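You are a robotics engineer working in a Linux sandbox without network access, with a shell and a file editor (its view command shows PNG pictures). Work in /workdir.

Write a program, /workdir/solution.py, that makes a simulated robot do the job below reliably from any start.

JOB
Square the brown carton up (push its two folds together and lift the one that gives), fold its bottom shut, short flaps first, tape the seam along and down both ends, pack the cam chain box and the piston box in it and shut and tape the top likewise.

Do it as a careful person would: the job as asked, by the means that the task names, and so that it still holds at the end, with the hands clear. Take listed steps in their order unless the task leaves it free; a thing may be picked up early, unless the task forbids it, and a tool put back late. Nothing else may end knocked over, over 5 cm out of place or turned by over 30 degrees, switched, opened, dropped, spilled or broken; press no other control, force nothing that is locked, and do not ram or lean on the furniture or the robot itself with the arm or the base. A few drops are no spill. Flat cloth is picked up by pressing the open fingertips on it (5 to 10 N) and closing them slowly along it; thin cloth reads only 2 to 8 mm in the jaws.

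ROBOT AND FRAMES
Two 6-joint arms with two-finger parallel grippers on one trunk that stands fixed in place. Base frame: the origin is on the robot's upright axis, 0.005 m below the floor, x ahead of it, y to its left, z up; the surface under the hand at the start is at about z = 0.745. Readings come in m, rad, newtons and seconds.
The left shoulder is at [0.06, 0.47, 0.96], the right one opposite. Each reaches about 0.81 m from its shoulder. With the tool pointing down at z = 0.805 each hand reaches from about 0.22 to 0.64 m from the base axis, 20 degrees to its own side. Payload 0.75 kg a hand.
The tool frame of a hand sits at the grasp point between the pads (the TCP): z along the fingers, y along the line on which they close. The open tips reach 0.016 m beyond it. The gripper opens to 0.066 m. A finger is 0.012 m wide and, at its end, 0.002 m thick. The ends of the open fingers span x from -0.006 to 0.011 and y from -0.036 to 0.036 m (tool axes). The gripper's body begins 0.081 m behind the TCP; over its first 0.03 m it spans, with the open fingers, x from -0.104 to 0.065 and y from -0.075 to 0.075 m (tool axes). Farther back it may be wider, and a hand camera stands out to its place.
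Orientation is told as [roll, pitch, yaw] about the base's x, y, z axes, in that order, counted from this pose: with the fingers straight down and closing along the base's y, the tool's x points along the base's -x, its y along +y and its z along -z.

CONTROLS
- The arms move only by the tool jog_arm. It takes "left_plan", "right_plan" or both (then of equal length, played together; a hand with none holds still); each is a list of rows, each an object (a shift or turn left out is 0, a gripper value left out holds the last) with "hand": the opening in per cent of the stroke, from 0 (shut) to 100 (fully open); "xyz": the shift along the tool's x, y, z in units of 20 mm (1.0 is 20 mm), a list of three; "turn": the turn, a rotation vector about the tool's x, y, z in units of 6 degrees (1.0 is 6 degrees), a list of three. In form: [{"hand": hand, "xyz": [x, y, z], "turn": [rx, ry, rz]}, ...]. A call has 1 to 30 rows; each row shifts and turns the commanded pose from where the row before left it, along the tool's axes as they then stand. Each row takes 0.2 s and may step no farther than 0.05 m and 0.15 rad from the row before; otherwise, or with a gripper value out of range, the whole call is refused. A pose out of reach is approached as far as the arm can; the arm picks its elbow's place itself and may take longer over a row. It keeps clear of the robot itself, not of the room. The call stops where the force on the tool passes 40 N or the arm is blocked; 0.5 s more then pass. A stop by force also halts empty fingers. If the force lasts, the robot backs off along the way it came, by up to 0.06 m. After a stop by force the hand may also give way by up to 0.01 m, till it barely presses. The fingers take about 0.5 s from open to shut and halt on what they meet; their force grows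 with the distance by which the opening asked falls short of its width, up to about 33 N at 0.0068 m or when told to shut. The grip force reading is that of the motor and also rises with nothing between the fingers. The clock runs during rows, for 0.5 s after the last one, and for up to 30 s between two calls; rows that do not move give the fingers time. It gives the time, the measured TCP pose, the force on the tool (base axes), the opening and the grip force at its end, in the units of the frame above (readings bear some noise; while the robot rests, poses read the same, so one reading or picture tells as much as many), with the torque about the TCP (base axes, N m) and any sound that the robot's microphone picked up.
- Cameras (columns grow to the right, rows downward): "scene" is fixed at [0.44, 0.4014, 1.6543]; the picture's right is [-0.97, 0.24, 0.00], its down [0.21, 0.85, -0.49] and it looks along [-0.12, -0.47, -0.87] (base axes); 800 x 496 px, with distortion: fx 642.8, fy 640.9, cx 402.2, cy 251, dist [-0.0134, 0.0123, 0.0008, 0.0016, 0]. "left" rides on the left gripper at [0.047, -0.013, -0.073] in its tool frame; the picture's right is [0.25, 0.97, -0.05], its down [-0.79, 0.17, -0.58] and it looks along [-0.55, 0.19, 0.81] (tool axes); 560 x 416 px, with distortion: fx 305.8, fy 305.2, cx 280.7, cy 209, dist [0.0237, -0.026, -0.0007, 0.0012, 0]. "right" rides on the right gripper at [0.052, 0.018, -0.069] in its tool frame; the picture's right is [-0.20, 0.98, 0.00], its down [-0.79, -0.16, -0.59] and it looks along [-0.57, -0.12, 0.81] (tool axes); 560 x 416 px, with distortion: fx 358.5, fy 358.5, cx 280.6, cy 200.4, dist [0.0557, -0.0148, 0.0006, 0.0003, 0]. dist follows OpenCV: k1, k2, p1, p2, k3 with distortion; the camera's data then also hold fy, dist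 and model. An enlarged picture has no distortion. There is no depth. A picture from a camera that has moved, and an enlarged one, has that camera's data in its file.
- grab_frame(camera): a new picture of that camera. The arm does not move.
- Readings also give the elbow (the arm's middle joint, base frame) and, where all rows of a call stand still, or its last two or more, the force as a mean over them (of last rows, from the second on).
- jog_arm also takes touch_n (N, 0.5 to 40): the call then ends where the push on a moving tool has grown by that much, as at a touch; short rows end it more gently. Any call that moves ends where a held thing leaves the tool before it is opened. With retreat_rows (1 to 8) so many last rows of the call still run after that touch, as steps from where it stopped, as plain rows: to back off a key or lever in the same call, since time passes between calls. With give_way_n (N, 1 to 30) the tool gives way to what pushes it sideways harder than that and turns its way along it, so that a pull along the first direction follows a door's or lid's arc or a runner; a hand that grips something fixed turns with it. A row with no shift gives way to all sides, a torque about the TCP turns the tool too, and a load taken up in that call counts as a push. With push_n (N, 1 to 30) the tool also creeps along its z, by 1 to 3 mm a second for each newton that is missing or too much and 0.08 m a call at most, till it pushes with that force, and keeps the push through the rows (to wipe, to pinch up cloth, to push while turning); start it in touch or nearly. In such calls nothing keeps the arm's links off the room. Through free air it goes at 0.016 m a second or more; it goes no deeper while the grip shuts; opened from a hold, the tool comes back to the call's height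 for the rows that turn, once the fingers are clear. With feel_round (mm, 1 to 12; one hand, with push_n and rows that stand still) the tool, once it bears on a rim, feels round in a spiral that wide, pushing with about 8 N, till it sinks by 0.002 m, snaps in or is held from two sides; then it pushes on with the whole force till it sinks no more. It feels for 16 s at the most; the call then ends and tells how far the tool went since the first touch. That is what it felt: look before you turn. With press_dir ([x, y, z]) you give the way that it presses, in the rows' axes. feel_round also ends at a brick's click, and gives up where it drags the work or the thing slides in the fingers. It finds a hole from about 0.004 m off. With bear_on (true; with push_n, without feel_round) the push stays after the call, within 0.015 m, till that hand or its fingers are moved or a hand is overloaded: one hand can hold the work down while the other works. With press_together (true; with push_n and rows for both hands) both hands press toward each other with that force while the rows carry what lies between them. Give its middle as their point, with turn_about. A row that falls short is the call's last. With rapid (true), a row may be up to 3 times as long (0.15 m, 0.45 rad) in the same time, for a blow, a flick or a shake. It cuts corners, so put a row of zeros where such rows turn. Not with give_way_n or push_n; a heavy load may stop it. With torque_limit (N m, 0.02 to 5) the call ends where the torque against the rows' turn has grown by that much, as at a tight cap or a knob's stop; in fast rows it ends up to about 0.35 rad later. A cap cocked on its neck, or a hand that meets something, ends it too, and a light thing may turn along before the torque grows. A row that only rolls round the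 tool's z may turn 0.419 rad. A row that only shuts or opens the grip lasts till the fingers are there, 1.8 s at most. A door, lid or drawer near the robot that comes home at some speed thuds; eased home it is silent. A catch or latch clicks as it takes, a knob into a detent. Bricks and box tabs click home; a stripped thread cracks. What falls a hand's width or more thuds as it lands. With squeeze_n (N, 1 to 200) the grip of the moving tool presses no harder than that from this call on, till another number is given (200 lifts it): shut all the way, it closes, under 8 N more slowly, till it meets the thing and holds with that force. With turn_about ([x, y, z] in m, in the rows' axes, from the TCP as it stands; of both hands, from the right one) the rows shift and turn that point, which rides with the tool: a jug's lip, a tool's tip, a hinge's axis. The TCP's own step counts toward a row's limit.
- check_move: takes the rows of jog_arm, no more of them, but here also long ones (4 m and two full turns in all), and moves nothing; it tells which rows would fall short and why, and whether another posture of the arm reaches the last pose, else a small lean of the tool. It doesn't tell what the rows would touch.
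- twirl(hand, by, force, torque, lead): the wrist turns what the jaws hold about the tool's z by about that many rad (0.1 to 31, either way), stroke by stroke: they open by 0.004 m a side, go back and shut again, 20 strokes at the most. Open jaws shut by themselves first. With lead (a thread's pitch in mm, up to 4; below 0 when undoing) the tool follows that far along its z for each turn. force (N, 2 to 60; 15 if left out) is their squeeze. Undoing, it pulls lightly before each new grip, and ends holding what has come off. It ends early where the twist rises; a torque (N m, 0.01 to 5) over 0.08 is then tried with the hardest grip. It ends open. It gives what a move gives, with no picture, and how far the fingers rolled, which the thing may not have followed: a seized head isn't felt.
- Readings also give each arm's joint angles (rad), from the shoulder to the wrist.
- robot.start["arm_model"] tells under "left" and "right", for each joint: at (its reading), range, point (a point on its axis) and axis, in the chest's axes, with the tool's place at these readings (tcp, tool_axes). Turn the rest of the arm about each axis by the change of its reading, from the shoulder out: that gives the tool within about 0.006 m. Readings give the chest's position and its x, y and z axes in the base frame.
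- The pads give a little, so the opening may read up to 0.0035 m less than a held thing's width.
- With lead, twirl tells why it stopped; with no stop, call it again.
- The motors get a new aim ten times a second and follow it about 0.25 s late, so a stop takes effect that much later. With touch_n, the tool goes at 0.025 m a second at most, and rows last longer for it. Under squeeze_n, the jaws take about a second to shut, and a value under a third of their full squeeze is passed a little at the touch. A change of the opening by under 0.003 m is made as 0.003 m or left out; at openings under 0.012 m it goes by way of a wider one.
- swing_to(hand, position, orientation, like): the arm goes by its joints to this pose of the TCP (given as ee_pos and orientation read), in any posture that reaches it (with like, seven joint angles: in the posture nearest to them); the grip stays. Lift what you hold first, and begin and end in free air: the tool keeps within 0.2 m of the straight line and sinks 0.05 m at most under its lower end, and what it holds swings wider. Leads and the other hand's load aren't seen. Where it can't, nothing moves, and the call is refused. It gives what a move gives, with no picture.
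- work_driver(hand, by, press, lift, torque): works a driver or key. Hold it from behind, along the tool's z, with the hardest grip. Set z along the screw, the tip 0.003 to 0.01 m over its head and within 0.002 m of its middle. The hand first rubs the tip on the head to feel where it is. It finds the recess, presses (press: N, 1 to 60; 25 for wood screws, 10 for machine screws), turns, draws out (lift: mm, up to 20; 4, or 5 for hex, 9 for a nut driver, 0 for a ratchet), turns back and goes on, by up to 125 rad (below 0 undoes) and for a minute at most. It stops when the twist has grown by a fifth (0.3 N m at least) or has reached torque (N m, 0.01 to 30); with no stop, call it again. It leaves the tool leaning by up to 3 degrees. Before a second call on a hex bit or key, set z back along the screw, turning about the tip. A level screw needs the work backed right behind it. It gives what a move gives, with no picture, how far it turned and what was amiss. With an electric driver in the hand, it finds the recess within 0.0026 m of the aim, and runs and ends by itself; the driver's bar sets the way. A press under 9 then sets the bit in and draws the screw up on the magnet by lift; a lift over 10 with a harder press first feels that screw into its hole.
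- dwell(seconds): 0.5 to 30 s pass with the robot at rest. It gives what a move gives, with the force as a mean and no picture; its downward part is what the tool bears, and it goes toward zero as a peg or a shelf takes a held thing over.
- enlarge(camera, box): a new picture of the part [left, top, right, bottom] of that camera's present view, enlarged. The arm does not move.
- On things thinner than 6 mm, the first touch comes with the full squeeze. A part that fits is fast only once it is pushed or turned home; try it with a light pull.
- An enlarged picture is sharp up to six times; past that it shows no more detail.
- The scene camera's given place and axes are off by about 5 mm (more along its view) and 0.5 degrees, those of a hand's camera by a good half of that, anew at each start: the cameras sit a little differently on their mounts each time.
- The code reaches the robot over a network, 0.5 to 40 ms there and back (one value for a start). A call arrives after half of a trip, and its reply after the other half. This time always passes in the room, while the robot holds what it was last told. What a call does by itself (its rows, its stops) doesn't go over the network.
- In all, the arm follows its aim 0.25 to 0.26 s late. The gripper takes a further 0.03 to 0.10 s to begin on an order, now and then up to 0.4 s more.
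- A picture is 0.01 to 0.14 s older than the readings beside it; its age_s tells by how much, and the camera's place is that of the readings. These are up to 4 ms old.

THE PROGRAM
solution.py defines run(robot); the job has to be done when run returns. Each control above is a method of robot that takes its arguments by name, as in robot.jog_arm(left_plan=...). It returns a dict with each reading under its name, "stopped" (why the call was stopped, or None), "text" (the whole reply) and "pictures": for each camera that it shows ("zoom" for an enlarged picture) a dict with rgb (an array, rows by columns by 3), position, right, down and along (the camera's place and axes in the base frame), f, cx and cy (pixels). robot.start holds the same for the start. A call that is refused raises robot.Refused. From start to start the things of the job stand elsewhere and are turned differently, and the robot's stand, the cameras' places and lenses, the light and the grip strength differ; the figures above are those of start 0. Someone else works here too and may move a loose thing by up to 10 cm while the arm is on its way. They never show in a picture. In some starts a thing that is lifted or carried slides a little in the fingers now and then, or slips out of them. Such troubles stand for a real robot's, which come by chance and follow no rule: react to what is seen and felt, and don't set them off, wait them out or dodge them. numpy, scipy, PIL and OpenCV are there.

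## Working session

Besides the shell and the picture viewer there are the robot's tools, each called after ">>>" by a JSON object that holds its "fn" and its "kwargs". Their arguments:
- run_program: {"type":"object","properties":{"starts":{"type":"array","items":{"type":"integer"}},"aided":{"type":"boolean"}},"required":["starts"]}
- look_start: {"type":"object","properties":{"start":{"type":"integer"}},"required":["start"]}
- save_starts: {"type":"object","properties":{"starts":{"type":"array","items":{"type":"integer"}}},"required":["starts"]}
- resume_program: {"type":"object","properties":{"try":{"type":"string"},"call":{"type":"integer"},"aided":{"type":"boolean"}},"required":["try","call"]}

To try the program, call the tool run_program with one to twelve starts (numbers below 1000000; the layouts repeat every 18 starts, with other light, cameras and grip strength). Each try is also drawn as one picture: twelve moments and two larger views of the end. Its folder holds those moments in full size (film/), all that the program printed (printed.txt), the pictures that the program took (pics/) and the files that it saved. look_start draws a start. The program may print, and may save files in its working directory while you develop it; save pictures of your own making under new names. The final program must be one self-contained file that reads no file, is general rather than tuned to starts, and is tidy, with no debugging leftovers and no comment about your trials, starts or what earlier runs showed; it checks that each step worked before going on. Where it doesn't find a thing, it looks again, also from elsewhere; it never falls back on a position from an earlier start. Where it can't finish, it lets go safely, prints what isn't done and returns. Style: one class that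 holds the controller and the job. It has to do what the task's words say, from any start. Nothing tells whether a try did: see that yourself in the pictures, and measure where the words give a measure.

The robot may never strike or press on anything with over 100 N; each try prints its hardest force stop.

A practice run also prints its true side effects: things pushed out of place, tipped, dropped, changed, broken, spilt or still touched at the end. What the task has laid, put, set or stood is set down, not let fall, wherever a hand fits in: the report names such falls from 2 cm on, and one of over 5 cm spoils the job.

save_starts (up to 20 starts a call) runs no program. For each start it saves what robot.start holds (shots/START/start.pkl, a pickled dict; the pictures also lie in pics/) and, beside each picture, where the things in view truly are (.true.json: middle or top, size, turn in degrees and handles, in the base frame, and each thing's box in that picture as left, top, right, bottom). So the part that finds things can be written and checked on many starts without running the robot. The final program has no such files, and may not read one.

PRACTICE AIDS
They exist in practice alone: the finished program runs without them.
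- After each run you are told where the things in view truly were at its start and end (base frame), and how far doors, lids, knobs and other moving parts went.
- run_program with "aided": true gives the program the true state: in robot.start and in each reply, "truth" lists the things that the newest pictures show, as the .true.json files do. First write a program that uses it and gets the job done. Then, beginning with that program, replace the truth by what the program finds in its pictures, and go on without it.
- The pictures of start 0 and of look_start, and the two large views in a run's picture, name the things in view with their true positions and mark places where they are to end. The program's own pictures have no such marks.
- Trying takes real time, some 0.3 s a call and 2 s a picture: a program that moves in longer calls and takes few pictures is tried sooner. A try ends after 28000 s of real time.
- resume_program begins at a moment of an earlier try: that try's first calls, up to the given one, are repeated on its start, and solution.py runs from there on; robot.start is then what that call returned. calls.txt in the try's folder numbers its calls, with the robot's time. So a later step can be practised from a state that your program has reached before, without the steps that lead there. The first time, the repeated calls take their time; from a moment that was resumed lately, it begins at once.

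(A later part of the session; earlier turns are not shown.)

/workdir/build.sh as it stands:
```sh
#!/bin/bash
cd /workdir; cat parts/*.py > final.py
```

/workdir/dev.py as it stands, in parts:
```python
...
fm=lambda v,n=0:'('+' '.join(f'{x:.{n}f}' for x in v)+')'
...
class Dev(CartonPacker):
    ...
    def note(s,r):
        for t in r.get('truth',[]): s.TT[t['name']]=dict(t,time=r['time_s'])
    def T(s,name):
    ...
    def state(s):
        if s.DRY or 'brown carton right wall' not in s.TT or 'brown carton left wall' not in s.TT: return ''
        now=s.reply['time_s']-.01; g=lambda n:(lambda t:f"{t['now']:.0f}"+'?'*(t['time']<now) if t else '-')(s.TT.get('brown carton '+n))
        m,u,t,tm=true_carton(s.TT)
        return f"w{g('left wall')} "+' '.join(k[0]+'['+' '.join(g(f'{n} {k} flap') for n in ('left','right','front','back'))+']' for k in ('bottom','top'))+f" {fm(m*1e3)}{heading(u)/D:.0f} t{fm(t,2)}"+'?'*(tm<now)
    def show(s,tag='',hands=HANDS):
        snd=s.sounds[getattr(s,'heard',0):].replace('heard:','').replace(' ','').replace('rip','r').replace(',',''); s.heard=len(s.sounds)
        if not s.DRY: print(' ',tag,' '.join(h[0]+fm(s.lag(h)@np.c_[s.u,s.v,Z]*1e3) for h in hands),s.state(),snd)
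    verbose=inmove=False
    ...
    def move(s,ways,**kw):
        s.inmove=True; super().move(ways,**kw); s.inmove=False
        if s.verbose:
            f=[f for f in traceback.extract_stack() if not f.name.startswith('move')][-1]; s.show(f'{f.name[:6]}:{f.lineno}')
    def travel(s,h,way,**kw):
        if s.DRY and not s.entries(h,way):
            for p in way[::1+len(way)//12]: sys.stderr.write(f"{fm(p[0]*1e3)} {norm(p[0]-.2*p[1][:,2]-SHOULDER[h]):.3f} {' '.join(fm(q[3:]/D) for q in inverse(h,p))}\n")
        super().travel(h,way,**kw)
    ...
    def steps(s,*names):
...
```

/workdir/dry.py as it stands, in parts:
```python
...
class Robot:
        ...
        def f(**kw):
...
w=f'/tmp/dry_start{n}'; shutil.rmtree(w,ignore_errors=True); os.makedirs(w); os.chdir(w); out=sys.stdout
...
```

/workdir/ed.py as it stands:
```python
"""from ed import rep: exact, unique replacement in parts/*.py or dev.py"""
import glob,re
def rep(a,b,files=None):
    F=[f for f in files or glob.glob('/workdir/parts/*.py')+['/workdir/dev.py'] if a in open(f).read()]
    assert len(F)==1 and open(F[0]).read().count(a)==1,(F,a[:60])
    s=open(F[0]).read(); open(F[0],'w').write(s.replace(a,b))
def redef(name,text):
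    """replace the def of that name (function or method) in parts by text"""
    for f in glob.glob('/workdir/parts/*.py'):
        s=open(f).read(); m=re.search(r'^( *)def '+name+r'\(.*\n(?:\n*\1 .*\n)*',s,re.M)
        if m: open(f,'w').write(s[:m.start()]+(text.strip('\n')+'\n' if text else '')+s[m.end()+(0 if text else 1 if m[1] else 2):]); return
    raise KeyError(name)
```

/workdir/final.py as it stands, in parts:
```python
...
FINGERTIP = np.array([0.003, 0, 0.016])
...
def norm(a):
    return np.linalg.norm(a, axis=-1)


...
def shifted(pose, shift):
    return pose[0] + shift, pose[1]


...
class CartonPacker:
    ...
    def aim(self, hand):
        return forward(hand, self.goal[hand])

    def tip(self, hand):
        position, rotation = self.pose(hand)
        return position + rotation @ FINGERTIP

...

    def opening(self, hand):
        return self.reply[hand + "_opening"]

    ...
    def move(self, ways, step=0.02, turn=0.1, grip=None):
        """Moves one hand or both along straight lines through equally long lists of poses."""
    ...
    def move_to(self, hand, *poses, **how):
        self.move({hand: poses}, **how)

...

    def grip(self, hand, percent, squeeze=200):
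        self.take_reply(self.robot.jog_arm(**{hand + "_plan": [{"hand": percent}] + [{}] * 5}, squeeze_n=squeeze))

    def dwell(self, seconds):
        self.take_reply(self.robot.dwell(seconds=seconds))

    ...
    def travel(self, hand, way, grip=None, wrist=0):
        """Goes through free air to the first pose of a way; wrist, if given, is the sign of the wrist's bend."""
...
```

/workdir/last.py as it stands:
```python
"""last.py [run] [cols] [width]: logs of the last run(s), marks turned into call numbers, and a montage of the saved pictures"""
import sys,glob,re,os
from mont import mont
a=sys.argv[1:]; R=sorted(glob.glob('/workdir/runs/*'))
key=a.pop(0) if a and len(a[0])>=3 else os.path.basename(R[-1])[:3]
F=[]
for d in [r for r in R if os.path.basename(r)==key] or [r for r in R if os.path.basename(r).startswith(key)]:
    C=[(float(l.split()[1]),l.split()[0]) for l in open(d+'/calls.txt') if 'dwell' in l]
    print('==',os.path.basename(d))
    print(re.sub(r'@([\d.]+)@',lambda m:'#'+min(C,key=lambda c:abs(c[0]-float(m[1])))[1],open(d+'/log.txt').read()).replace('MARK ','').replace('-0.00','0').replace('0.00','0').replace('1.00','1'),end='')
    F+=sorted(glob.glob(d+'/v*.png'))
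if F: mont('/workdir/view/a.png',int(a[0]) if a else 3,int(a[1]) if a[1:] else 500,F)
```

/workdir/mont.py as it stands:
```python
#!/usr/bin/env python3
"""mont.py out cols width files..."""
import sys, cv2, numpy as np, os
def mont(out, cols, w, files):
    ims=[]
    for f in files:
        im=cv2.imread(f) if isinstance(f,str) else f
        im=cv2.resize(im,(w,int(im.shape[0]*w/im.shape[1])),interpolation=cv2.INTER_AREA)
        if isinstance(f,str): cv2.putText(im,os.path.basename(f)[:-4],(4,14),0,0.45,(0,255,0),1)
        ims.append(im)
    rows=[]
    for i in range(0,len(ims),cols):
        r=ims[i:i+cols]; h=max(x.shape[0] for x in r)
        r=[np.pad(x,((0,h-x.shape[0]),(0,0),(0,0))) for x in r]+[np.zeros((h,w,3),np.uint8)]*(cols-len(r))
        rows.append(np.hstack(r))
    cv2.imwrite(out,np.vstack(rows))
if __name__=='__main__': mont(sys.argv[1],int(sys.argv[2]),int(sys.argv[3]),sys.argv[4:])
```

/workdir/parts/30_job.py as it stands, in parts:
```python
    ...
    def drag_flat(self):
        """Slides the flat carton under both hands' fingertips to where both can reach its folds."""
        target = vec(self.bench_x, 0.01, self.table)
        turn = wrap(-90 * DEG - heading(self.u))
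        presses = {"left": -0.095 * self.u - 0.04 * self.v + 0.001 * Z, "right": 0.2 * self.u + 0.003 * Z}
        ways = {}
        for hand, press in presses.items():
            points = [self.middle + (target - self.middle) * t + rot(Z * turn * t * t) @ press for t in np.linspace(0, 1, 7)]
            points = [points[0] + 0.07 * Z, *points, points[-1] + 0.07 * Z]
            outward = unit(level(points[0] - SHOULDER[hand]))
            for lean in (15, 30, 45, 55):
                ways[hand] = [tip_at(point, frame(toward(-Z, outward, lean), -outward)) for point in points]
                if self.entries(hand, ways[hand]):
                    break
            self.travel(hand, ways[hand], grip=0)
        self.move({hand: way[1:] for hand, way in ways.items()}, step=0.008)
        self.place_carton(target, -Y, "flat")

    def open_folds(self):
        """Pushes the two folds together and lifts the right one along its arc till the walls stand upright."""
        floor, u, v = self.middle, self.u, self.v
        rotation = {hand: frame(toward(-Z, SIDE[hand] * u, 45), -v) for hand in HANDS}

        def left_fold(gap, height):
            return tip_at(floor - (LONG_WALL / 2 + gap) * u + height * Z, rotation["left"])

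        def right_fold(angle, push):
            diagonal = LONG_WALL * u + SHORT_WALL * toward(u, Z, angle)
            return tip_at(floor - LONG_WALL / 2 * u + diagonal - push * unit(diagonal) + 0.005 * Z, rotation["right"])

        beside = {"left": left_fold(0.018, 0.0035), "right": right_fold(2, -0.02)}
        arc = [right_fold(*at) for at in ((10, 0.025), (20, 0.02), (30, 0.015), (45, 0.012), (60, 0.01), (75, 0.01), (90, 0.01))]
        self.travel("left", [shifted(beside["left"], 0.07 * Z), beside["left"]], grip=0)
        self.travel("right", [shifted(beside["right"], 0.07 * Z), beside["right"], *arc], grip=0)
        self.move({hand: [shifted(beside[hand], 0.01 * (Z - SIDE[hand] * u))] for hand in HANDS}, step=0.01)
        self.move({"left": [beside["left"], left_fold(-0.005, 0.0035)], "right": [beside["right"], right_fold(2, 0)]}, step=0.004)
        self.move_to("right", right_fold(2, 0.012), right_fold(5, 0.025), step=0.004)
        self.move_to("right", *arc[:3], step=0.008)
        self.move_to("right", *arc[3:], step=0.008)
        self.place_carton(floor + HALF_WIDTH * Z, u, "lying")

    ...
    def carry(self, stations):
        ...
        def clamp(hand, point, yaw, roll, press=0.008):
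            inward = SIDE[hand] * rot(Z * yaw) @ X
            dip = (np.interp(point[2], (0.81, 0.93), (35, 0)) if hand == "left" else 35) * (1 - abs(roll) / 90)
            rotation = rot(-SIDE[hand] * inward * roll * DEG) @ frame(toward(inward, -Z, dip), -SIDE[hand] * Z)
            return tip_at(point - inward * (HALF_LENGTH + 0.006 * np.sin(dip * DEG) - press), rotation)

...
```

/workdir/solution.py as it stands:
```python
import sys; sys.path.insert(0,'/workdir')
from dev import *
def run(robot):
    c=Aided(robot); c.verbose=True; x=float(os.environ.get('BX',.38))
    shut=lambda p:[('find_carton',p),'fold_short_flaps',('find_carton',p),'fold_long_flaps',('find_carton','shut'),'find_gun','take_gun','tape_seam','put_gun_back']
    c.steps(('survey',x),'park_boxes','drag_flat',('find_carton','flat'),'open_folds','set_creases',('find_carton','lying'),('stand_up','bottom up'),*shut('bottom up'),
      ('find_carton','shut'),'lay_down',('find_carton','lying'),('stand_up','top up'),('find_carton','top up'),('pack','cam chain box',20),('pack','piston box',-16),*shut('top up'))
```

```bash
cd /workdir && tail -26 runs/016_start14/log.txt | cut -c1-120; cat runs/021_start14/log.txt | cut -c1-130; tail -5 runs/040_start14/calls.txt
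```

```text
 t=52.0 r p=(400 -341 782) e=(-0 -1 -0) r=(0 0 -0) X=(1 -1 -1) F=(3 1 7) o=0.0
 t=54.2 r p=(402 -339 783) e=(1 1 1) r=(-0 -0 0) X=(0 0 1) F=(-12 -5 3) o=0.0
 t=55.0 l p=(387 -34 775) e=(2 2 1) r=(-0 -0 -0) X=(0 1 1) F=(4 -5 6) o=0.0
 t=55.0 r p=(403 -338 777) e=(2 1 3) r=(0 -1 1) X=(0 0 2) F=(4 0 10) o=0.0
    kw=178.0 lw=2.0 rw=2.0 ([0.39, -0.14, 0.751], -87.0, 1)
 t=55.7 l p=(387 -34 775) e=(2 1 4) r=(-0 -0 0) X=(-0 2 2) F=(4 -5 9) o=0.0
 t=55.7 r p=(403 -339 776) e=(3 1 5) r=(0 -1 1) X=(-1 -0 6) F=(6 -0 21) o=0.0
    kw=178.0 lw=2.0 rw=2.0 ([0.39, -0.14, 0.751], -87.0, 1)
 t=56.4 l p=(387 -34 775) e=(3 1 7) r=(-0 -0 0) X=(-1 3 4) F=(2 0 11) o=0.0
 t=56.4 r p=(403 -339 776) e=(3 1 8) r=(0 -1 1) X=(-3 -1 10) F=(-2 -2 24) o=0.0
    kw=178.0 lw=2.0 rw=2.0 ([0.39, -0.14, 0.751], -87.0, 1)
 t=57.2 l p=(388 -35 775) e=(3 0 10) r=(-1 -0 0) X=(-1 4 5) F=(1 -1 13) o=0.0
 t=57.2 r p=(403 -339 776) e=(3 1 11) r=(0 -1 1) X=(-6 -2 14) F=(-9 -5 30) o=0.0
    kw=178.0 lw=2.0 rw=2.0 ([0.391, -0.14, 0.751], -87.0, 1)
MARK drag 58.2
 t=59.9 l p=(379 11 774) e=(4 -4 9) r=(-1 -1 0) X=(1 -1 2) F=(11 -17 0) o=0.0
 t=59.9 r p=(402 -293 777) e=(11 -3 12) r=(0 -2 0) X=(0 -5 11) F=(-8 -13 19) o=0.0
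    kw=178.0 lw=2.0 rw=2.0 ([0.384, -0.095, 0.751], -86.0, 1)
 t=61.6 l p=(370 62 772) e=(5 -2 7) r=(-1 -1 0) X=(1 0 3) F=(11 -12 0) o=0.0
 t=61.6 r p=(392 -241 778) e=(11 -2 13) r=(1 -2 -0) X=(1 -5 11) F=(-8 -17 19) o=0.0
    kw=178.0 lw=2.0 rw=2.0 ([0.375, -0.043, 0.75], -86.0, 0)
 t=63.4 l p=(359 112 771) e=(4 -3 6) r=(-1 -1 0) X=(1 0 3) F=(10 -12 -1) o=0.0
 t=63.4 r p=(383 -191 779) e=(12 -2 14) r=(0 -2 0) X=(0 -6 11) F=(-6 -16 18) o=0.0
    kw=178.0 lw=2.0 rw=2.0 ([0.365, 0.007, 0.749], -86.0, 0)
    fb=0.0 kb=0.0 lb=0.0 rb=0.0 ft=0.0 kt=0.0 lt=0.0 rt=-0.0 kw=178.0 lw=2.0 rw=2.0 ([0.365, 0.009, 0.749], -88.0, 0)
MARK end 66.0
state from /workdir/runs/017_start14/tr2.pkl
5 l (-121 1 3) F (-23 -13 18) 5 r (292 6 13) F (36 -2 -9)     kw=176.5 lw=3.5 rw=3.5 ([0.37, 0.009, 0.749], -87.0, 0)
10 l (-121 1 3) F (-25 -13 18) 10 r (290 7 28) F (32 10 -9)     kw=171.3 lw=8.7 rw=8.7 ([0.37, 0.009, 0.749], -87.0, 0)
20 l (-121 1 3) F (-26 -13 18) 20 r (282 6 60) F (29 4 -1)     kw=161.4 lw=18.6 rw=18.6 ([0.37, 0.01, 0.749], -87.0, 0)
30 l (-122 1 3) F (-25 -12 16) 30 r (267 5 92) F (20 -3 1)     kw=149.4 lw=30.6 rw=30.6 ([0.37, 0.01, 0.749], -87.0, 0)
45 l (-122 2 1) F (-20 -8 10) 45 r (237 5 129) F (12 1 1)     kw=133.4 lw=46.6 rw=46.6 ([0.37, 0.01, 0.749], -87.0, 0)
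60 l (-122 2 1) F (-19 -10 11) 60 r (201 3 156) F (8 3 -1)     kw=117.8 lw=62.2 rw=62.2 ([0.37, 0.01, 0.75], -87.0, 0)
75 l (-121 2 2) F (-17 -9 10) 75 r (158 2 172) F (10 -7 9)     kw=101.8 lw=78.2 rw=78.2 ([0.369, 0.009, 0.75], -87.0, 0)
90 l (-118 -1 2) F (-13 -8 6) 90 r (113 -1 175) F (12 -10 7)     kw=84.2 lw=95.8 rw=95.8 ([0.367, 0.003, 0.75], -88.0, 1)
MARK square 94.5
free l (-115 -2 2) F (-7 -8 6) free r (162 -6 208) F (-6 12 -4)     kw=149.6 lw=30.4 rw=30.4 ([0.367, 0.003, 0.75], -88.0, 1)
    fb=0.2 kb=0.0 lb=0.0 rb=0.0 ft=0.0? kt=0.0 lt=0.0 rt=-0.0 kw=149.6 lw=30.4 rw=30.4 ([0.367, 0.003, 0.75], -88.0, 1)
    fb=0.2 kb=0.0 lb=0.0 rb=0.0 ft=0.0? kt=0.0 lt=0.0 rt=-0.0 kw=149.6 lw=30.4 rw=30.4 ([0.367, 0.003, 0.75], -88.0, 1)
    fb=0.2 kb=0.0 lb=0.0 rb=0.0 ft=0.0? kt=0.0 lt=0.0 rt=-0.0 kw=149.6 lw=30.4 rw=30.4 ([0.367, 0.003, 0.75], -88.0, 1)
    fb=0.2 kb=0.0 lb=0.0 rb=0.0 ft=0.0? kt=0.0 lt=0.0 rt=-0.0 kw=149.6 lw=30.4 rw=30.4 ([0.367, 0.003, 0.75], -88.0, 1)
MARK e 109.8
26 56.7 s jog_arm
27 59.4 s jog_arm
28 60.2 s swing_to
29 60.9 s swing_to
30 60.9 s grab_frame
```

```bash
cd /workdir && python3 - <<'E'
from ed import *
rep("time=r['time_s'])","time=s.reply['time_s'])")
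rep("""    def opening(self, hand):""","""    def force(self, hand):
        return norm(self.reply[hand + "_wrist_force"])

    def opening(self, hand):""")
rep("""    def grip(self, hand, percent""","""    def press_down(self, hands, lag, most=0.025):
        \"\"\"Lowers the hands till each is held so far above its aim by what it rests on.\"\"\"
        for _ in range(int(most / 0.002)):
            free = [hand for hand in hands if self.lag(hand)[2] < lag]
            if not free:
                return
            self.move({hand: [shifted(self.aim(hand), -0.002 * Z)] for hand in free})
        raise RuntimeError("there is nothing under the fingers")

    def grip(self, hand, percent""")
rep("0.04 * self.v + 0.001 * Z, \"right\": 0.2 * self.u + 0.003 * Z}","0.04 * self.v + 0.006 * Z, \"right\": 0.17 * self.u + 0.012 * Z}")
rep("""        self.move({hand: way[1:] for hand, way in ways.items()}, step=0.008)
""","""        self.move({hand: way[1:2] for hand, way in ways.items()}, step=0.008)
        self.press_down(HANDS, 0.004)
        deeper = {hand: self.aim(hand)[0] - ways[hand][1][0] for hand in HANDS}
        self.move({hand: [shifted(pose, deeper[hand]) for pose in ways[hand][2:]] for hand in HANDS}, step=0.008)
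""")
rep("""        arc = [right_fold(*at) for at in ((10, 0.025), (20, 0.02), (30, 0.015), (45, 0.012), (60, 0.01), (75, 0.01), (90, 0.01))]
""","")
rep("""beside["right"], *arc], grip=0)""","""beside["right"], right_fold(90, 0.01)], grip=0)""")
rep("""        self.move_to("right", right_fold(2, 0.012), right_fold(5, 0.025), step=0.004)
        self.move_to("right", *arc[:3], step=0.008)
        self.move_to("right", *arc[3:], step=0.008)
""","""        push = 0.006
        for angle in (2, 2, 3, 4, 5, 7, 10, 14, 20, 30):  # pushes hard, but short of the arms' force stop
            self.move_to("right", right_fold(angle, push), step=0.004)
            spare = 28 - max(map(self.force, HANDS))
            push = min(push + np.clip(spare / 2000, -0.004, 0.005), np.interp(angle, (10, 30), (0.028, 0.015)))
        self.move_to("right", *[right_fold(angle, 0.01) for angle in (45, 60, 75, 90)], step=0.008)
""")
rep("h[0]+fm(s.lag(h)@np.c_[s.u,s.v,Z]*1e3) for h in hands),s.state(),snd)","h[0]+fm(s.lag(h)@np.c_[s.u,s.v,Z]*1e3)+f'{s.force(h):.0f}N' for h in hands),s.change(),snd)")
rep("    def show(s,","""    def change(s):
        import re
        a=re.findall(r'w\\S+|.\\[.*?\\]|t?\\(.*?\\)\\S*',s.state().replace('?','').replace('-0 ','0 ').replace('-0]','0]').replace('-0.00','0.00')); o=[x for x in a if x not in getattr(s,'was',[])]; s.was=a; return ' '.join(o)
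    def show(s,""")
rep("s.show(f'{f.name[:6]}:{f.lineno}')","f.name[:4] in ('pick','park') or s.show(f'{f.lineno}',tuple(ways))")
E
python3 dry.py 14 2>&1 | tail -4 | cut -c1-200
```

```text
  File "/workdir/final.py", line 498, in drag_flat
  File "/workdir/final.py", line 344, in press_down
RuntimeError: there is nothing under the fingers
```

```bash
cd /workdir && python3 - <<'E'
from ed import *
rep("    def travel(s,h","    def press_down(s,*a,**k):\n        if not s.DRY: super().press_down(*a,**k)\n    def travel(s,h")
E
sed -i "s/c.steps(('survey',x),'park_boxes',/c.steps(/" solution.py; python3 dry.py 040 22 2>&1 | tail -c 100
```

```text
ble:1 r.gun:-31; tape_seam  r.table:1 r.arm:11 l.arm:-4; put_gun_back  r.table:-19 r.gun:-25;dry ok
```

>>> {"fn": "resume_program", "kwargs": {"try": "040_start14", "call": 22, "aided": true}}

```text
start 14: the program ran to its end; ended at 222 s after 64 calls; force stops 0; side effects: none; picture: runs/041_start14/film.png
truly, at the start (base frame, m): brown carton middle [0.39, -0.14, 0.749], turned -87.0 degrees; cam chain box middle [0.37, 0.198, 0.761], turned -102.0 degrees; brown carton inside top [0.346, -0.142, 0.836], turned -87.0 degrees; piston box middle [0.479, 0.224, 0.773], turned -32.0 degrees; brown carton left wall middle [0.389, -0.105, 0.756], turned to 2.0 degrees (shut 90.0, open 0.0); brown carton left bottom flap middle [0.299, -0.109, 0.756], turned to 0.0 degrees (shut 90.0, open 0.0); brown carton front bottom flap middle [0.297, -0.145, 0.749], turned to 0.0 degrees (shut 90.0, open 0.0); brown carton left top flap middle [0.479, -0.101, 0.756], turned to 0.0 degrees (shut 90.0, open 0.0); brown carton front top flap middle [0.484, -0.136, 0.749], turned to 0.0 degrees (shut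 90.0, open 0.0); brown carton back wall middle [0.398, -0.31, 0.759], turned to 178.0 degrees (shut 90.0, open 0.0); brown carton back bottom flap middle [0.305, -0.314, 0.759], turned to 0.0 degrees (shut 90.0, open 0.0); brown carton back top flap middle [0.492, -0.306, 0.759], turned to 0.0 degrees (shut 90.0, open 0.0); brown carton right wall middle [0.4, -0.345, 0.752], turned to 2.0 degrees (shut 90.0, open 0.0); brown carton right bottom flap middle [0.31, -0.349, 0.752], turned to -0.0 degrees (shut 90.0, open 0.0); brown carton right top flap middle [0.49, -0.341, 0.752], turned to -0.0 degrees (shut 90.0, open 0.0); red tape gun middle [0.438, -0.503, 0.776], turned -14.0 degrees
truly, at the end (base frame, m): brown carton middle [0.235, -0.086, 0.884], turned -74.0 degrees; brown carton inside top [0.319, -0.063, 0.928], turned -74.0 degrees; brown carton right bottom flap middle [0.34, -0.138, 0.93], turned to 90.3 degrees (shut 90.0, open 0.0); brown carton left bottom flap middle [0.297, 0.013, 0.929], turned to 92.2 degrees (shut 90.0, open 0.0); brown carton back bottom flap middle [0.402, -0.039, 0.978], turned to -0.2 degrees (shut 90.0, open 0.0); brown carton front bottom flap middle [0.235, -0.086, 0.978], turned to 0.2 degrees (shut 90.0, open 0.0); brown carton right wall middle [0.352, -0.18, 0.884], turned to 90.0 degrees (shut 90.0, open 0.0); brown carton back wall middle [0.402, -0.039, 0.884], turned to 90.0 degrees (shut 90.0, open 0.0); brown carton right top flap middle [0.352, -0.18, 0.794], turned to -0.0 degrees (shut 90.0, open 0.0); brown carton back top flap middle [0.402, -0.039, 0.79], turned to -0.2 degrees (shut 90.0, open 0.0); brown carton front top flap middle [0.236, -0.086, 0.79], turned to 1.5 degrees (shut 90.0, open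 0.0)
truly, parts that move: brown carton left wall turns from 90 (shut) to 0 (open) degrees: 2 at the start, 2 to 133.4 on the way, 90 at the end; brown carton left bottom flap turns from 90 (shut) to 0 (open) degrees: 0 at the start, 0 to 150.9 on the way, 92.2 at the end; brown carton front bottom flap turns from 90 (shut) to 0 (open) degrees: 0 at the start, 0 to 0.3 on the way, 0.2 at the end; brown carton left top flap turns from 90 (shut) to 0 (open) degrees: 0 at the start, 0 to 0 on the way, 0 at the end; brown carton front top flap turns from 90 (shut) to 0 (open) degrees: 0 at the start, 0 to 2.1 on the way, 1.5 at the end; brown carton back wall turns from 90 (shut) to 0 (open) degrees: 178 at the start, 46.6 to 178 on the way, 90 at the end; brown carton back bottom flap turns from 90 (shut) to 0 (open) degrees: 0 at the start, -0.2 to 0 on the way, -0.2 at the end; brown carton back top flap turns from 90 (shut) to 0 (open) degrees: 0 at the start, -0.3 to 0.2 on the way, -0.2 at the end
```

```bash
cd /workdir && python3 last.py
```

```text
== 041_start14
from 040_start14
  497 l(2 -0 6)9N r(1 0 4)20N w2 b[0 0 0 0] t[0 0 0 0] (395 -225 754)-87 t(1 0.05 0) 
  343 r(1 1 6)23N  
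  500 l(-1 2 -1)10N r(-1 -3 -1)9N (386 -82 754)-90 t(1 0 0) 
drag_flat #31 w2 b[0 -0 0 0] t[0 -0 0 0] (386 -82 754)-90 t(1 0 0) 
  518 l(-1 1 -2)13N r(1 1 0)11N  
  519 l(-4 3 -2)19N r(4 3 1)9N (386 -84 754)-90 
  522 r(9 4 -0)19N (386 -83 754)-90 
  522 r(13 5 -1)23N (388 -82 754)-90 
  522 r(14 6 -3)20N (389 -81 754)-90 
  522 r(16 7 -4)22N w3 (390 -80 756)-90 
  522 r(18 9 -2)25N w4 (392 -78 758)-90 t(1 0.01 0) 
  522 r(19 8 -3)24N w6 (391 -78 760)-90 t(1 0 0) 
  522 r(21 6 -4)25N w8 (390 -77 764)-90 
  522 r(22 7 -3)26N w12 (391 -76 769)-90 
  522 r(22 12 1)27N w19 (393 -73 779)-90 t(1 0.01 0) 
  522 r(18 12 6)24N w31 (394 -66 795)-89 
  525 r(0 5 8)13N w94 (390 10 837)-90 t(1 0 0) 
open_folds #49 w95 b[0 -0 0 0] t[0 -0 0 0] (390 9 837)-90 t(1 0 0) 
  535 l(-0 -0 -3)16N (388 10 836)-89 t(1 0.01 0) 
  537 l(0 2 6)17N (388 9 836)-89 
  538 r(1 1 -1)16N (388 8 836)-89 
  539 l(-1 2 -1)9N w133 (389 55 813)-89 
  541 l(1 2 4)14N w95 (390 2 835)-89 t(1 0.02 0) 
  542 l(-0 -0 -2)9N w82 (390 -18 835)-89 
set_creases #59 w82 b[0 -0 0 0] t[0 -0 0 0] (390 -18 835)-89 t(1 0.02 0) 
  565 r(10 7 3)28N l(-9 7 -0)28N w90 (398 -18 836)-89 
  566 r(1 1 3)7N l(-1 -0 -0)12N w109 t[0 0 1 0] (325 -63 884)-78 t(0 0 -1) 
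  567 r(2 1 -3)7N l(-1 -1 0)16N w96 (320 -63 884)-74 
stand_up #72 w96 b[0 0 0 -0] t[0 -0 1 0] (320 -63 884)-74 t(0 0 -1) 
  615 l(3 -0 4)9N r(-4 0 4)9N w90 b[150 148 0 0] t[0 0 2 0] (319 -62 884)-74 
  617 l(-0 3 -0)10N r(2 2 -1)9N b[92 90 0 0] 
fold_short_flaps #83 w90 b[92 90 0 -0] t[0 -0 2 -0] (319 -62 884)-74 t(0 0 -1) 
FAIL fold_long_flaps the left hand has no way to [ 0.44 -0.01  1.  ] [626, 70, 401]
   l(-0 3 -0)10N r(2 2 -0)9N  
```

View /workdir/runs/041_start14/film.png

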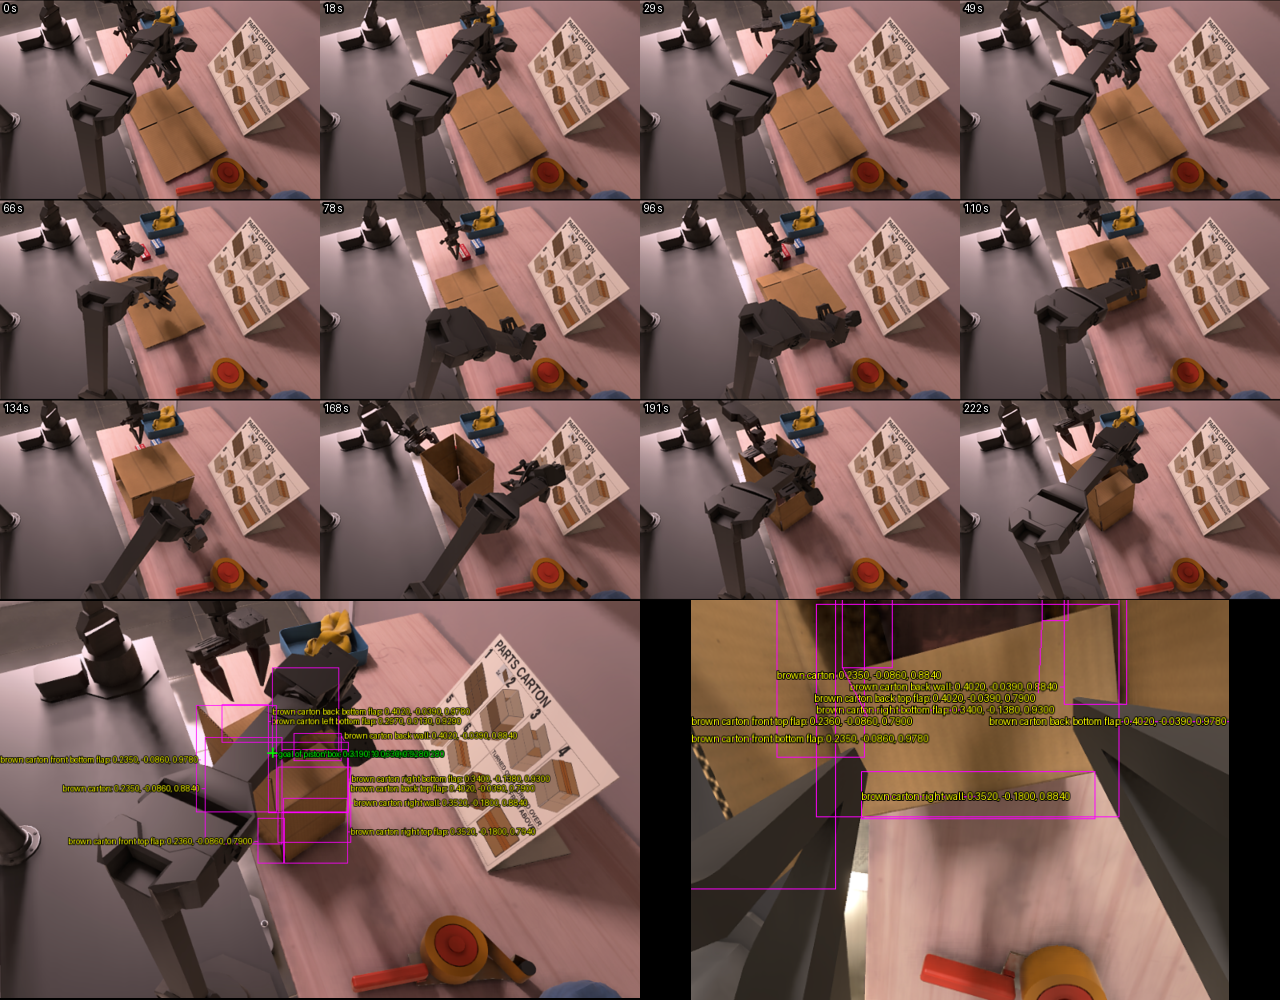

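```bash
cd /workdir && cp solution.py full.py && cat > solution.py <<'E'
import sys; sys.path.insert(0,'/workdir')
from dev import *
class T(Aided):
    def move(s,ways,**kw):
        n=len(next(iter(ways.values())))
        for i in range(n): super().move({h:w[i:i+1] for h,w in ways.items()},**kw); print('     gap',round(norm(s.tip('left')-s.tip('right'))*1e3), round(norm(s.aim('left')[0]+s.aim('left')[1]@FINGERTIP-s.aim('right')[0]-s.aim('right')[1]@FINGERTIP)*1e3))
def run(robot):
    c=T(robot); c.verbose=True
    c.steps(('find_carton','lying'),('stand_up','bottom up'))
E
python3 dry.py 041 59 2>&1 | tail -c 100
```

```text
dry ok
```

>>> {"fn": "resume_program", "kwargs": {"try": "041_start14", "call": 59, "aided": true}}

```text
start 14: the program ran to its end; ended at 178 s after 28 calls; force stops 0; side effects: none; picture: runs/042_start14/film.png
truly, at the start (base frame, m): brown carton middle [0.39, -0.14, 0.749], turned -87.0 degrees; cam chain box middle [0.37, 0.198, 0.761], turned -102.0 degrees; brown carton inside top [0.346, -0.142, 0.836], turned -87.0 degrees; piston box middle [0.479, 0.224, 0.773], turned -32.0 degrees; brown carton left wall middle [0.389, -0.105, 0.756], turned to 2.0 degrees (shut 90.0, open 0.0); brown carton left bottom flap middle [0.299, -0.109, 0.756], turned to 0.0 degrees (shut 90.0, open 0.0); brown carton front bottom flap middle [0.297, -0.145, 0.749], turned to 0.0 degrees (shut 90.0, open 0.0); brown carton left top flap middle [0.479, -0.101, 0.756], turned to 0.0 degrees (shut 90.0, open 0.0); brown carton front top flap middle [0.484, -0.136, 0.749], turned to 0.0 degrees (shut 90.0, open 0.0); brown carton back wall middle [0.398, -0.31, 0.759], turned to 178.0 degrees (shut 90.0, open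 0.0); brown carton back bottom flap middle [0.305, -0.314, 0.759], turned to 0.0 degrees (shut 90.0, open 0.0); brown carton back top flap middle [0.492, -0.306, 0.759], turned to 0.0 degrees (shut 90.0, open 0.0); brown carton right wall middle [0.4, -0.345, 0.752], turned to 2.0 degrees (shut 90.0, open 0.0); brown carton right bottom flap middle [0.31, -0.349, 0.752], turned to -0.0 degrees (shut 90.0, open 0.0); brown carton right top flap middle [0.49, -0.341, 0.752], turned to -0.0 degrees (shut 90.0, open 0.0); red tape gun middle [0.438, -0.503, 0.776], turned -14.0 degrees
truly, at the end (base frame, m): brown carton middle [0.352, -0.046, 0.884], turned -34.0 degrees; cam chain box middle [0.447, 0.243, 0.761], turned -90.0 degrees; piston box middle [0.533, 0.24, 0.773], turned -90.0 degrees; brown carton left bottom flap middle [0.323, 0.072, 0.974], turned to 0.0 degrees (shut 90.0, open 0.0); brown carton left wall middle [0.323, 0.072, 0.884], turned to 67.8 degrees (shut 90.0, open 0.0); brown carton right bottom flap middle [0.524, -0.066, 0.974], turned to 0.1 degrees (shut 90.0, open 0.0); brown carton right wall middle [0.524, -0.066, 0.884], turned to 67.8 degrees (shut 90.0, open 0.0); brown carton left top flap middle [0.323, 0.072, 0.794], turned to 0.0 degrees (shut 90.0, open 0.0); brown carton right top flap middle [0.524, -0.066, 0.794], turned to -0.0 degrees (shut 90.0, open 0.0); brown carton front bottom flap middle [0.352, -0.046, 0.978], turned to 0.2 degrees (shut 90.0, open 0.0); brown carton back bottom flap middle [0.495, 0.052, 0.978], turned to -0.0 degrees (shut 90.0, open 0.0); brown carton back wall middle [0.495, 0.052, 0.884], turned to 112.2 degrees (shut 90.0, open 0.0); brown carton front top flap middle [0.352, -0.046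, 0.79], turned to 0.3 degrees (shut 90.0, open 0.0); brown carton back top flap middle [0.495, 0.052, 0.79], turned to 0.5 degrees (shut 90.0, open 0.0); carton leaflet middle [0.775, -0.204, 0.88], turned -101.0 degrees; red tape gun middle [0.438, -0.503, 0.776], turned -14.0 degrees
truly, parts that move: brown carton left wall turns from 90 (shut) to 0 (open) degrees: 2 at the start, 2 to 133.4 on the way, 67.8 at the end; brown carton left bottom flap turns from 90 (shut) to 0 (open) degrees: 0 at the start, 0 to 0 on the way, 0 at the end; brown carton front bottom flap turns from 90 (shut) to 0 (open) degrees: 0 at the start, 0 to 0.3 on the way, 0.2 at the end; brown carton left top flap turns from 90 (shut) to 0 (open) degrees: 0 at the start, 0 to 0 on the way, 0 at the end; brown carton front top flap turns from 90 (shut) to 0 (open) degrees: 0 at the start, 0 to 0.3 on the way, 0.3 at the end; brown carton back wall turns from 90 (shut) to 0 (open) degrees: 178 at the start, 46.6 to 178 on the way, 112.2 at the end; brown carton back bottom flap turns from 90 (shut) to 0 (open) degrees: 0 at the start, 0 to 0 on the way, -0 at the end; brown carton back top flap turns from 90 (shut) to 0 (open) degrees: 0 at the start, 0 to 0.5 on the way, 0.5 at the end
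```

```bash
cd /workdir && python3 last.py | tr -d '\n' | sed 's/ *gap \([0-9]* [0-9]*\)/ g\1\n/g'
```

```text
== 042_start14from 041_start14  565 r(-1 1 1)14N l(1 -1 1)13N g270 271
  565 r(10 7 1)25N l(-9 7 0)28N w90 (397 -18 836)-89 g250 231
  566 r(10 7 -2)19N l(-9 7 -3)17N (398 -18 937)-89 t(1 0.02 -0.01) g250 231
  566 r(10 9 -1)20N l(-9 7 -2)18N (398 -18 938)-89 t(0.98 0.02 -0.18) g251 231
  566 r(10 8 -1)20N l(-9 6 -3)21N (398 -18 937)-89 t(0.94 0.02 -0.35) g251 232
  566 r(11 8 -4)20N l(-8 7 -5)21N w89 (398 -19 934)-88 t(0.86 0.02 -0.50) g251 232
  566 r(10 7 -4)20N l(-8 6 -6)19N t(0.76 0.02 -0.65) g251 233
  566 r(11 8 -3)20N l(-8 6 -5)20N (398 -19 935)-88 t(0.64 0.01 -0.77) g252 233
  566 r(11 8 -4)19N l(-8 6 -5)17N (398 -19 932)-88 t(0.50 0.03 -0.87) g253 233
  566 r(11 8 -4)19N l(-8 5 -5)20N (398 -19 933)-88 t(0.34 0.03 -0.94) g253 234
  566 r(0 0 1)13N l(-3 2 -4)13N w68 (442 -16 884)-66 t(0 0 -1) g237 234
  566 r(1 1 1)13N l(-3 1 -3)13N g238 234
  566 r(3 1 2)14N l(-1 1 -1)15N (438 -15 884)-63 g238 234
  566 r(3 2 2)15N l(-1 1 -0)15N (435 -11 884)-56 g238 234
  566 r(4 1 2)18N l(-1 -1 -0)15N (430 -8 884)-50 g239 234
  566 r(3 1 3)20N l(-1 0 -1)14N (428 -2 884)-42 g238 234
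  566 r(2 1 3)23N l(0 -1 -0)11N (424 2 884)-35 g237 234
  566 r(1 2 2)6N l(-2 1 0)13N (424 3 884)-34 g239 236
  567 r(2 2 3)20N l(-1 -1 0)15N g281 276
  567 r(2 1 -2)7N l(0 -0 -0)16N g323 321
stand_up #87 w68 b[0 0 0 -0] t[0 -0 0 0] (424 3 884)-34 t(0 0 -1) 
```

```bash
cd /workdir && ls runs/042_start14/film; sed -n '68,82p' runs/042_start14/calls.txt | tr '\n' ';'; python3 mont.py view/a.png 3 530 runs/042_start14/film/0[3-8]*
```

```text
00_43s.png
01_54s.png
02_60s.png
03_72s.png
04_85s.png
05_96s.png
06_101s.png
07_118s.png
08_134s.png
09_154s.png
10_162s.png
11_178s.png
68 151.0 s jog_arm;69 154.2 s jog_arm;70 155.3 s jog_arm;71 156.4 s jog_arm;72 157.7 s jog_arm;73 158.8 s jog_arm;74 160.2 s jog_arm;75 161.3 s jog_arm;76 162.4 s jog_arm;77 163.6 s jog_arm;78 164.7 s jog_arm;79 165.9 s jog_arm;80 167.0 s jog_arm;81 168.1 s jog_arm;82 169.3 s jog_arm;
```

View /workdir/view/a.png

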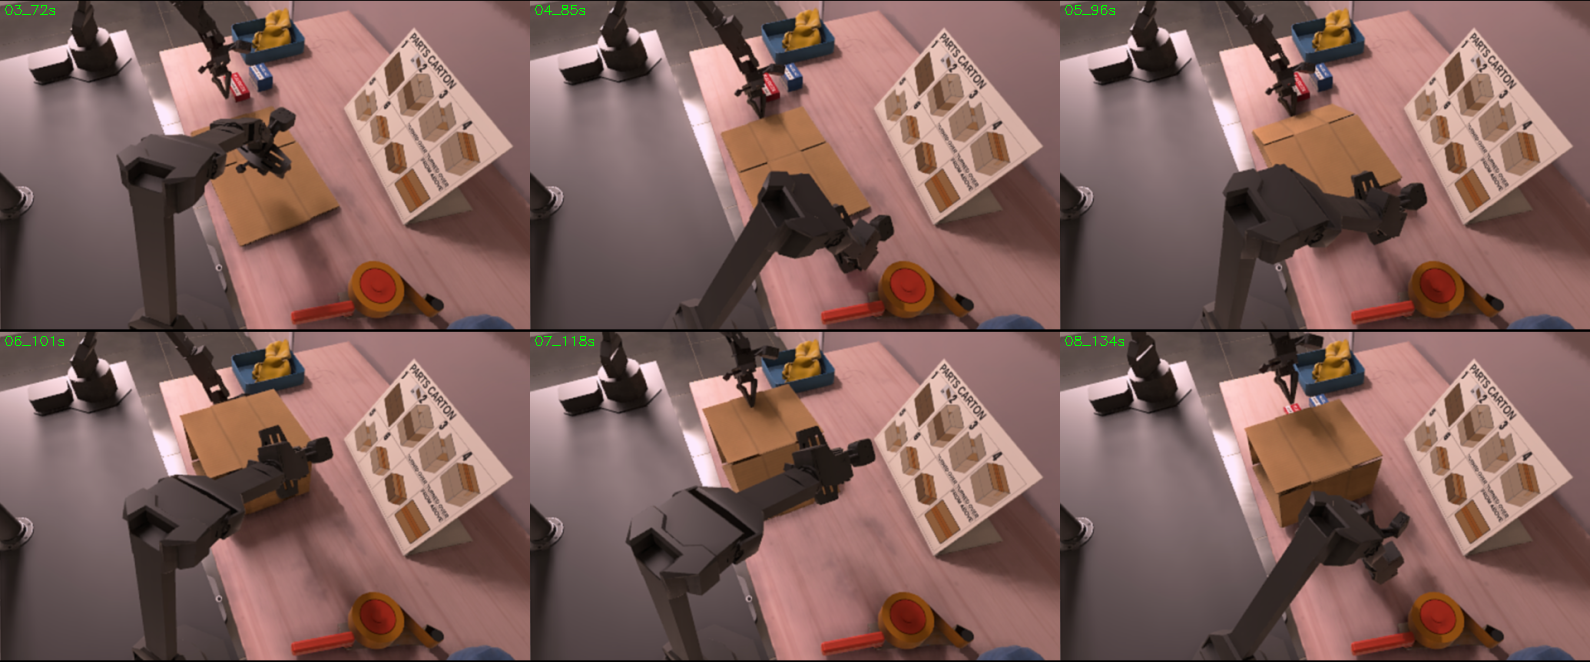

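```bash
cd /workdir && python3 mont.py view/a.png 2 800 runs/042_start14/film/{09,10}*
```

```text
(no output)
```

View /workdir/view/a.png

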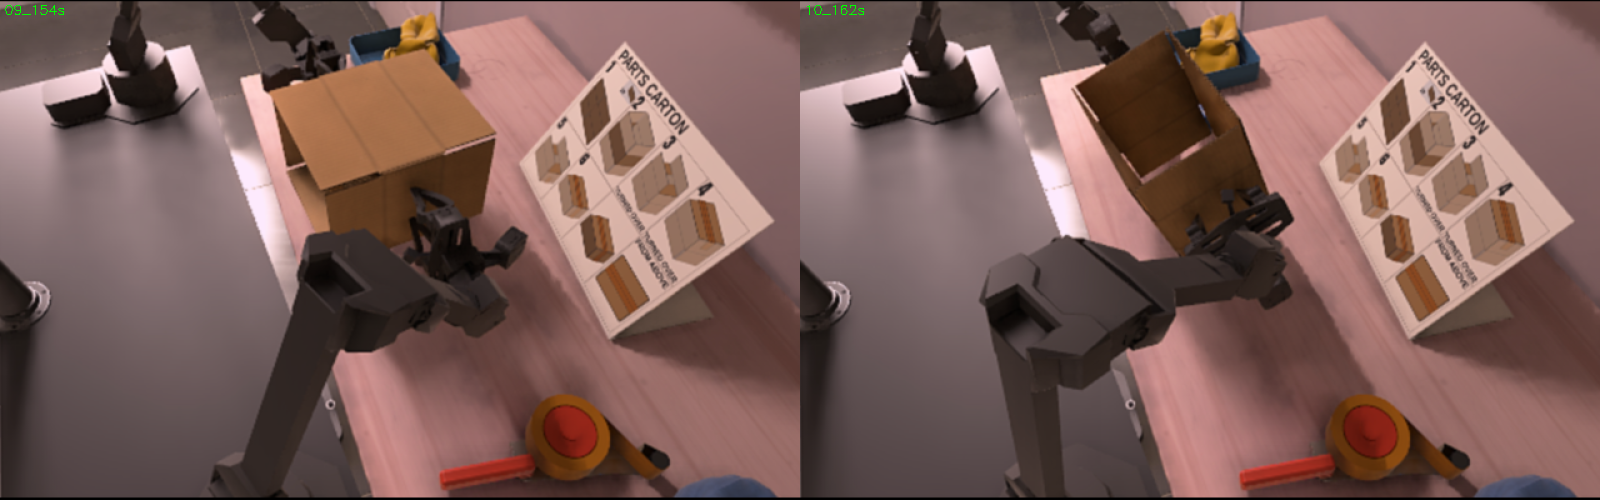

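```bash
cd /workdir && python3 - <<'E'
from ed import *
rep("""(np.interp(point[2], (0.81, 0.93), (35, 0)) if hand == "left" else 35)""","np.interp(point[2], (0.81, 0.9), (35, 0))")
E
cat > solution.py <<'E'
import sys; sys.path.insert(0,'/workdir')
from dev import *
class T(Aided):
    first=True
    def move(s,ways,**kw):
        n=len(next(iter(ways.values())))
        if n==16:
            super().move({h:w[:10] for h,w in ways.items()},**kw)
            if s.first: s.dwell(30); s.show('held'); s.first=False
            super().move({h:w[10:15] for h,w in ways.items()},**kw); super().move({h:w[15:] for h,w in ways.items()},**kw)
        else: super().move(ways,**kw)
def run(robot):
    c=T(robot); c.verbose=True
    shut=lambda p:[('find_carton',p),'fold_short_flaps',('find_carton',p),'fold_long_flaps',('find_carton','shut'),'find_gun','take_gun','tape_seam','put_gun_back']
    c.steps(('find_carton','lying'),('stand_up','bottom up'),*shut('bottom up'),
      ('find_carton','shut'),'lay_down',('find_carton','lying'),('stand_up','top up'),('find_carton','top up'),('pack','cam chain box',20),('pack','piston box',-16),*shut('top up'))
E
python3 dry.py 041 59 2>&1 | tail -c 100
```

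```text
ble:1 r.gun:-31; tape_seam  r.table:1 r.arm:11 l.arm:-4; put_gun_back  r.table:-19 r.gun:-25;dry ok
```

>>> {"fn": "resume_program", "kwargs": {"try": "041_start14", "call": 59, "aided": true}}

```text
start 14: the program ran to its end; ended at 398 s after 68 calls; force stops 0; side effects: parts carton back bottom is still touched; carton gun is still touched; picture: runs/043_start14/film.png
truly, at the start (base frame, m): brown carton middle [0.39, -0.14, 0.749], turned -87.0 degrees; cam chain box middle [0.37, 0.198, 0.761], turned -102.0 degrees; brown carton inside top [0.346, -0.142, 0.836], turned -87.0 degrees; piston box middle [0.479, 0.224, 0.773], turned -32.0 degrees; brown carton left wall middle [0.389, -0.105, 0.756], turned to 2.0 degrees (shut 90.0, open 0.0); brown carton left bottom flap middle [0.299, -0.109, 0.756], turned to 0.0 degrees (shut 90.0, open 0.0); brown carton front bottom flap middle [0.297, -0.145, 0.749], turned to 0.0 degrees (shut 90.0, open 0.0); brown carton left top flap middle [0.479, -0.101, 0.756], turned to 0.0 degrees (shut 90.0, open 0.0); brown carton front top flap middle [0.484, -0.136, 0.749], turned to 0.0 degrees (shut 90.0, open 0.0); brown carton back wall middle [0.398, -0.31, 0.759], turned to 178.0 degrees (shut 90.0, open 0.0); brown carton back bottom flap middle [0.305, -0.314, 0.759], turned to 0.0 degrees (shut 90.0, open 0.0); brown carton back top flap middle [0.492, -0.306, 0.759], turned to 0.0 degrees (shut 90.0, open 0.0); brown carton right wall middle [0.4, -0.345, 0.752], turned to 2.0 degrees (shut 90.0, open 0.0); brown carton right bottom flap middle [0.31, -0.349, 0.752], turned to -0.0 degrees (shut 90.0, open 0.0); brown carton right top flap middle [0.49, -0.341, 0.752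], turned to -0.0 degrees (shut 90.0, open 0.0); red tape gun middle [0.438, -0.503, 0.776], turned -14.0 degrees
truly, at the end (base frame, m): brown carton middle [0.315, -0.08, 0.884], turned -48.0 degrees; cam chain box middle [0.447, 0.243, 0.761], turned -90.0 degrees; brown carton inside top [0.38, -0.022, 0.928], turned -48.0 degrees; piston box middle [0.533, 0.24, 0.773], turned -90.0 degrees; brown carton back bottom flap middle [0.415, 0.004, 0.934], turned to 90.3 degrees (shut 90.0, open 0.0); brown carton right bottom flap middle [0.434, -0.082, 0.929], turned to 91.7 degrees (shut 90.0, open 0.0); brown carton back wall middle [0.447, 0.033, 0.884], turned to 91.4 degrees (shut 90.0, open 0.0); red tape gun middle [0.292, 0.074, 1.063], turned -48.0 degrees; brown carton front bottom flap middle [0.347, -0.051, 0.934], turned to 90.4 degrees (shut 90.0, open 0.0); brown carton right wall middle [0.462, -0.115, 0.884], turned to 88.6 degrees (shut 90.0, open 0.0); brown carton left bottom flap middle [0.328, 0.035, 0.928], turned to 93.8 degrees (shut 90.0, open 0.0); brown carton right top flap middle [0.462, -0.115, 0.794], turned to 0.0 degrees (shut 90.0, open 0.0); brown carton front top flap middle [0.316, -0.079, 0.79], turned to 1.8 degrees (shut 90.0, open 0.0); carton leaflet middle [0.775, -0.204, 0.88], turned -101.0 degrees
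truly, parts that move: brown carton left wall turns from 90 (shut) to 0 (open) degrees: 2 at the start, 2 to 90 on the way, 88.6 at the end; brown carton left bottom flap turns from 90 (shut) to 0 (open) degrees: 0 at the start, 0 to 152 on the way, 93.8 at the end; brown carton front bottom flap turns from 90 (shut) to 0 (open) degrees: 0 at the start, -1.3 to 90.4 on the way, 90.4 at the end; brown carton left top flap turns from 90 (shut) to 0 (open) degrees: 0 at the start, 0 to 0 on the way, 0 at the end; brown carton front top flap turns from 90 (shut) to 0 (open) degrees: 0 at the start, 0 to 5.1 on the way, 1.8 at the end; brown carton back wall turns from 90 (shut) to 0 (open) degrees: 178 at the start, 90 to 178 on the way, 91.4 at the end; brown carton back bottom flap turns from 90 (shut) to 0 (open) degrees: 0 at the start, -1.4 to 90.4 on the way, 90.3 at the end; brown carton back top flap turns from 90 (shut) to 0 (open) degrees: 0 at the start, -3.2 to 1.3 on the way, -0.2 at the end
```

```bash
cd /workdir && python3 last.py
```

```text
== 043_start14
from 041_start14
  565 r(10 7 2)26N l(-9 6 -0)28N w90 (397 -18 836)-89 
  566 r(11 6 -3)13N l(-9 8 -4)21N (396 -19 940)-89 t(-0.01 -0.01 -1) 
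  held l(-9 8 -4)21N r(11 5 -3)14N (396 -19 940)-90 t(-0.02 -0.01 -1) 
  566 r(12 9 2)21N l(-1 -3 -3)8N w88 (382 -32 943)-54 t(0 -0.03 -1) 
  566 r(12 11 7)19N l(2 -5 3)22N w86 t[0 0 0 1] (382 -34 886)-52 t(0.01 -0.01 -1) 
  567 r(1 1 -2)7N l(-1 -1 -1)17N w87 (378 -30 884)-53 t(0 0 -1) 
stand_up #74 w87 b[0 -0 0 0] t[0 -0 0 1] (378 -30 884)-53 t(0 0 -1) 
  615 l(4 3 4)8N r(-5 -0 5)10N w88 b[150 145 -1 -1] (380 -28 884)-50 
  617 l(-0 -3 -2)9N r(2 -0 2)29N b[96 95 -1 -1] 
fold_short_flaps #84 w88 b[96 95 -1 -1] t[0 -0 0 1] (380 -28 884)-50 t(0 0 -1) 
  628 l(2 5 9)12N r(0 2 7)9N b[95 94 90 84] t[0 0 5 -3] (377 -32 884)-50 
  631 l(-1 1 -2)19N b[95 91 90 52] t[0 0 3 -1] (380 -30 884)-50 
  632 l(1 -0 0)16N  
  633 l(0 -0 -2)7N  
  634 l(6 -2 21)20N b[95 91 90 90] t[0 0 1 1] (382 -28 884)-50 
  635 r(1 -1 -2)15N  
fold_long_flaps #97 w88 b[95 91 90 90] t[0 -0 1 1] (382 -28 884)-50 t(0 0 -1) 
  656 r(-3 -1 -1)7N  
  660 r(0 -0 3)10N  
  664 r(2 -2 -2)16N  
take_gun #107 w88 b[95 91 90 90] t[0 -0 1 1] (382 -28 884)-50 t(0 0 -1) 
   grasp (61 -15 -3) 0.9 -17.0 
  702 r(1 -0 3)4N  
  703 r(6 1 -3)17N  r
  704 r(2 0 10)13N w89 b[94 92 90 90] (382 -21 884)-48 rrr
  706 l(-0 -2 -1)10N  
  707 l(-1 0 0)19N  
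  708 r(2 1 10)17N  rr
  709 l(-2 -2 2)28N  
  710 l(2 -5 20)23N t[0 0 2 0] (381 -23 884)-48 
  711 r(-3 -1 24)11N (381 -24 884)-48 snaprrr
FAIL tape_seam a move was stopped (stopped in row 11 (right hand): the arm was blocked; the commanded pose is now the measured one) [712, 332, 11, 62, 329, 60, 296]
   l(-0 -0 0)4N r(-0 0 2)5N  r
```

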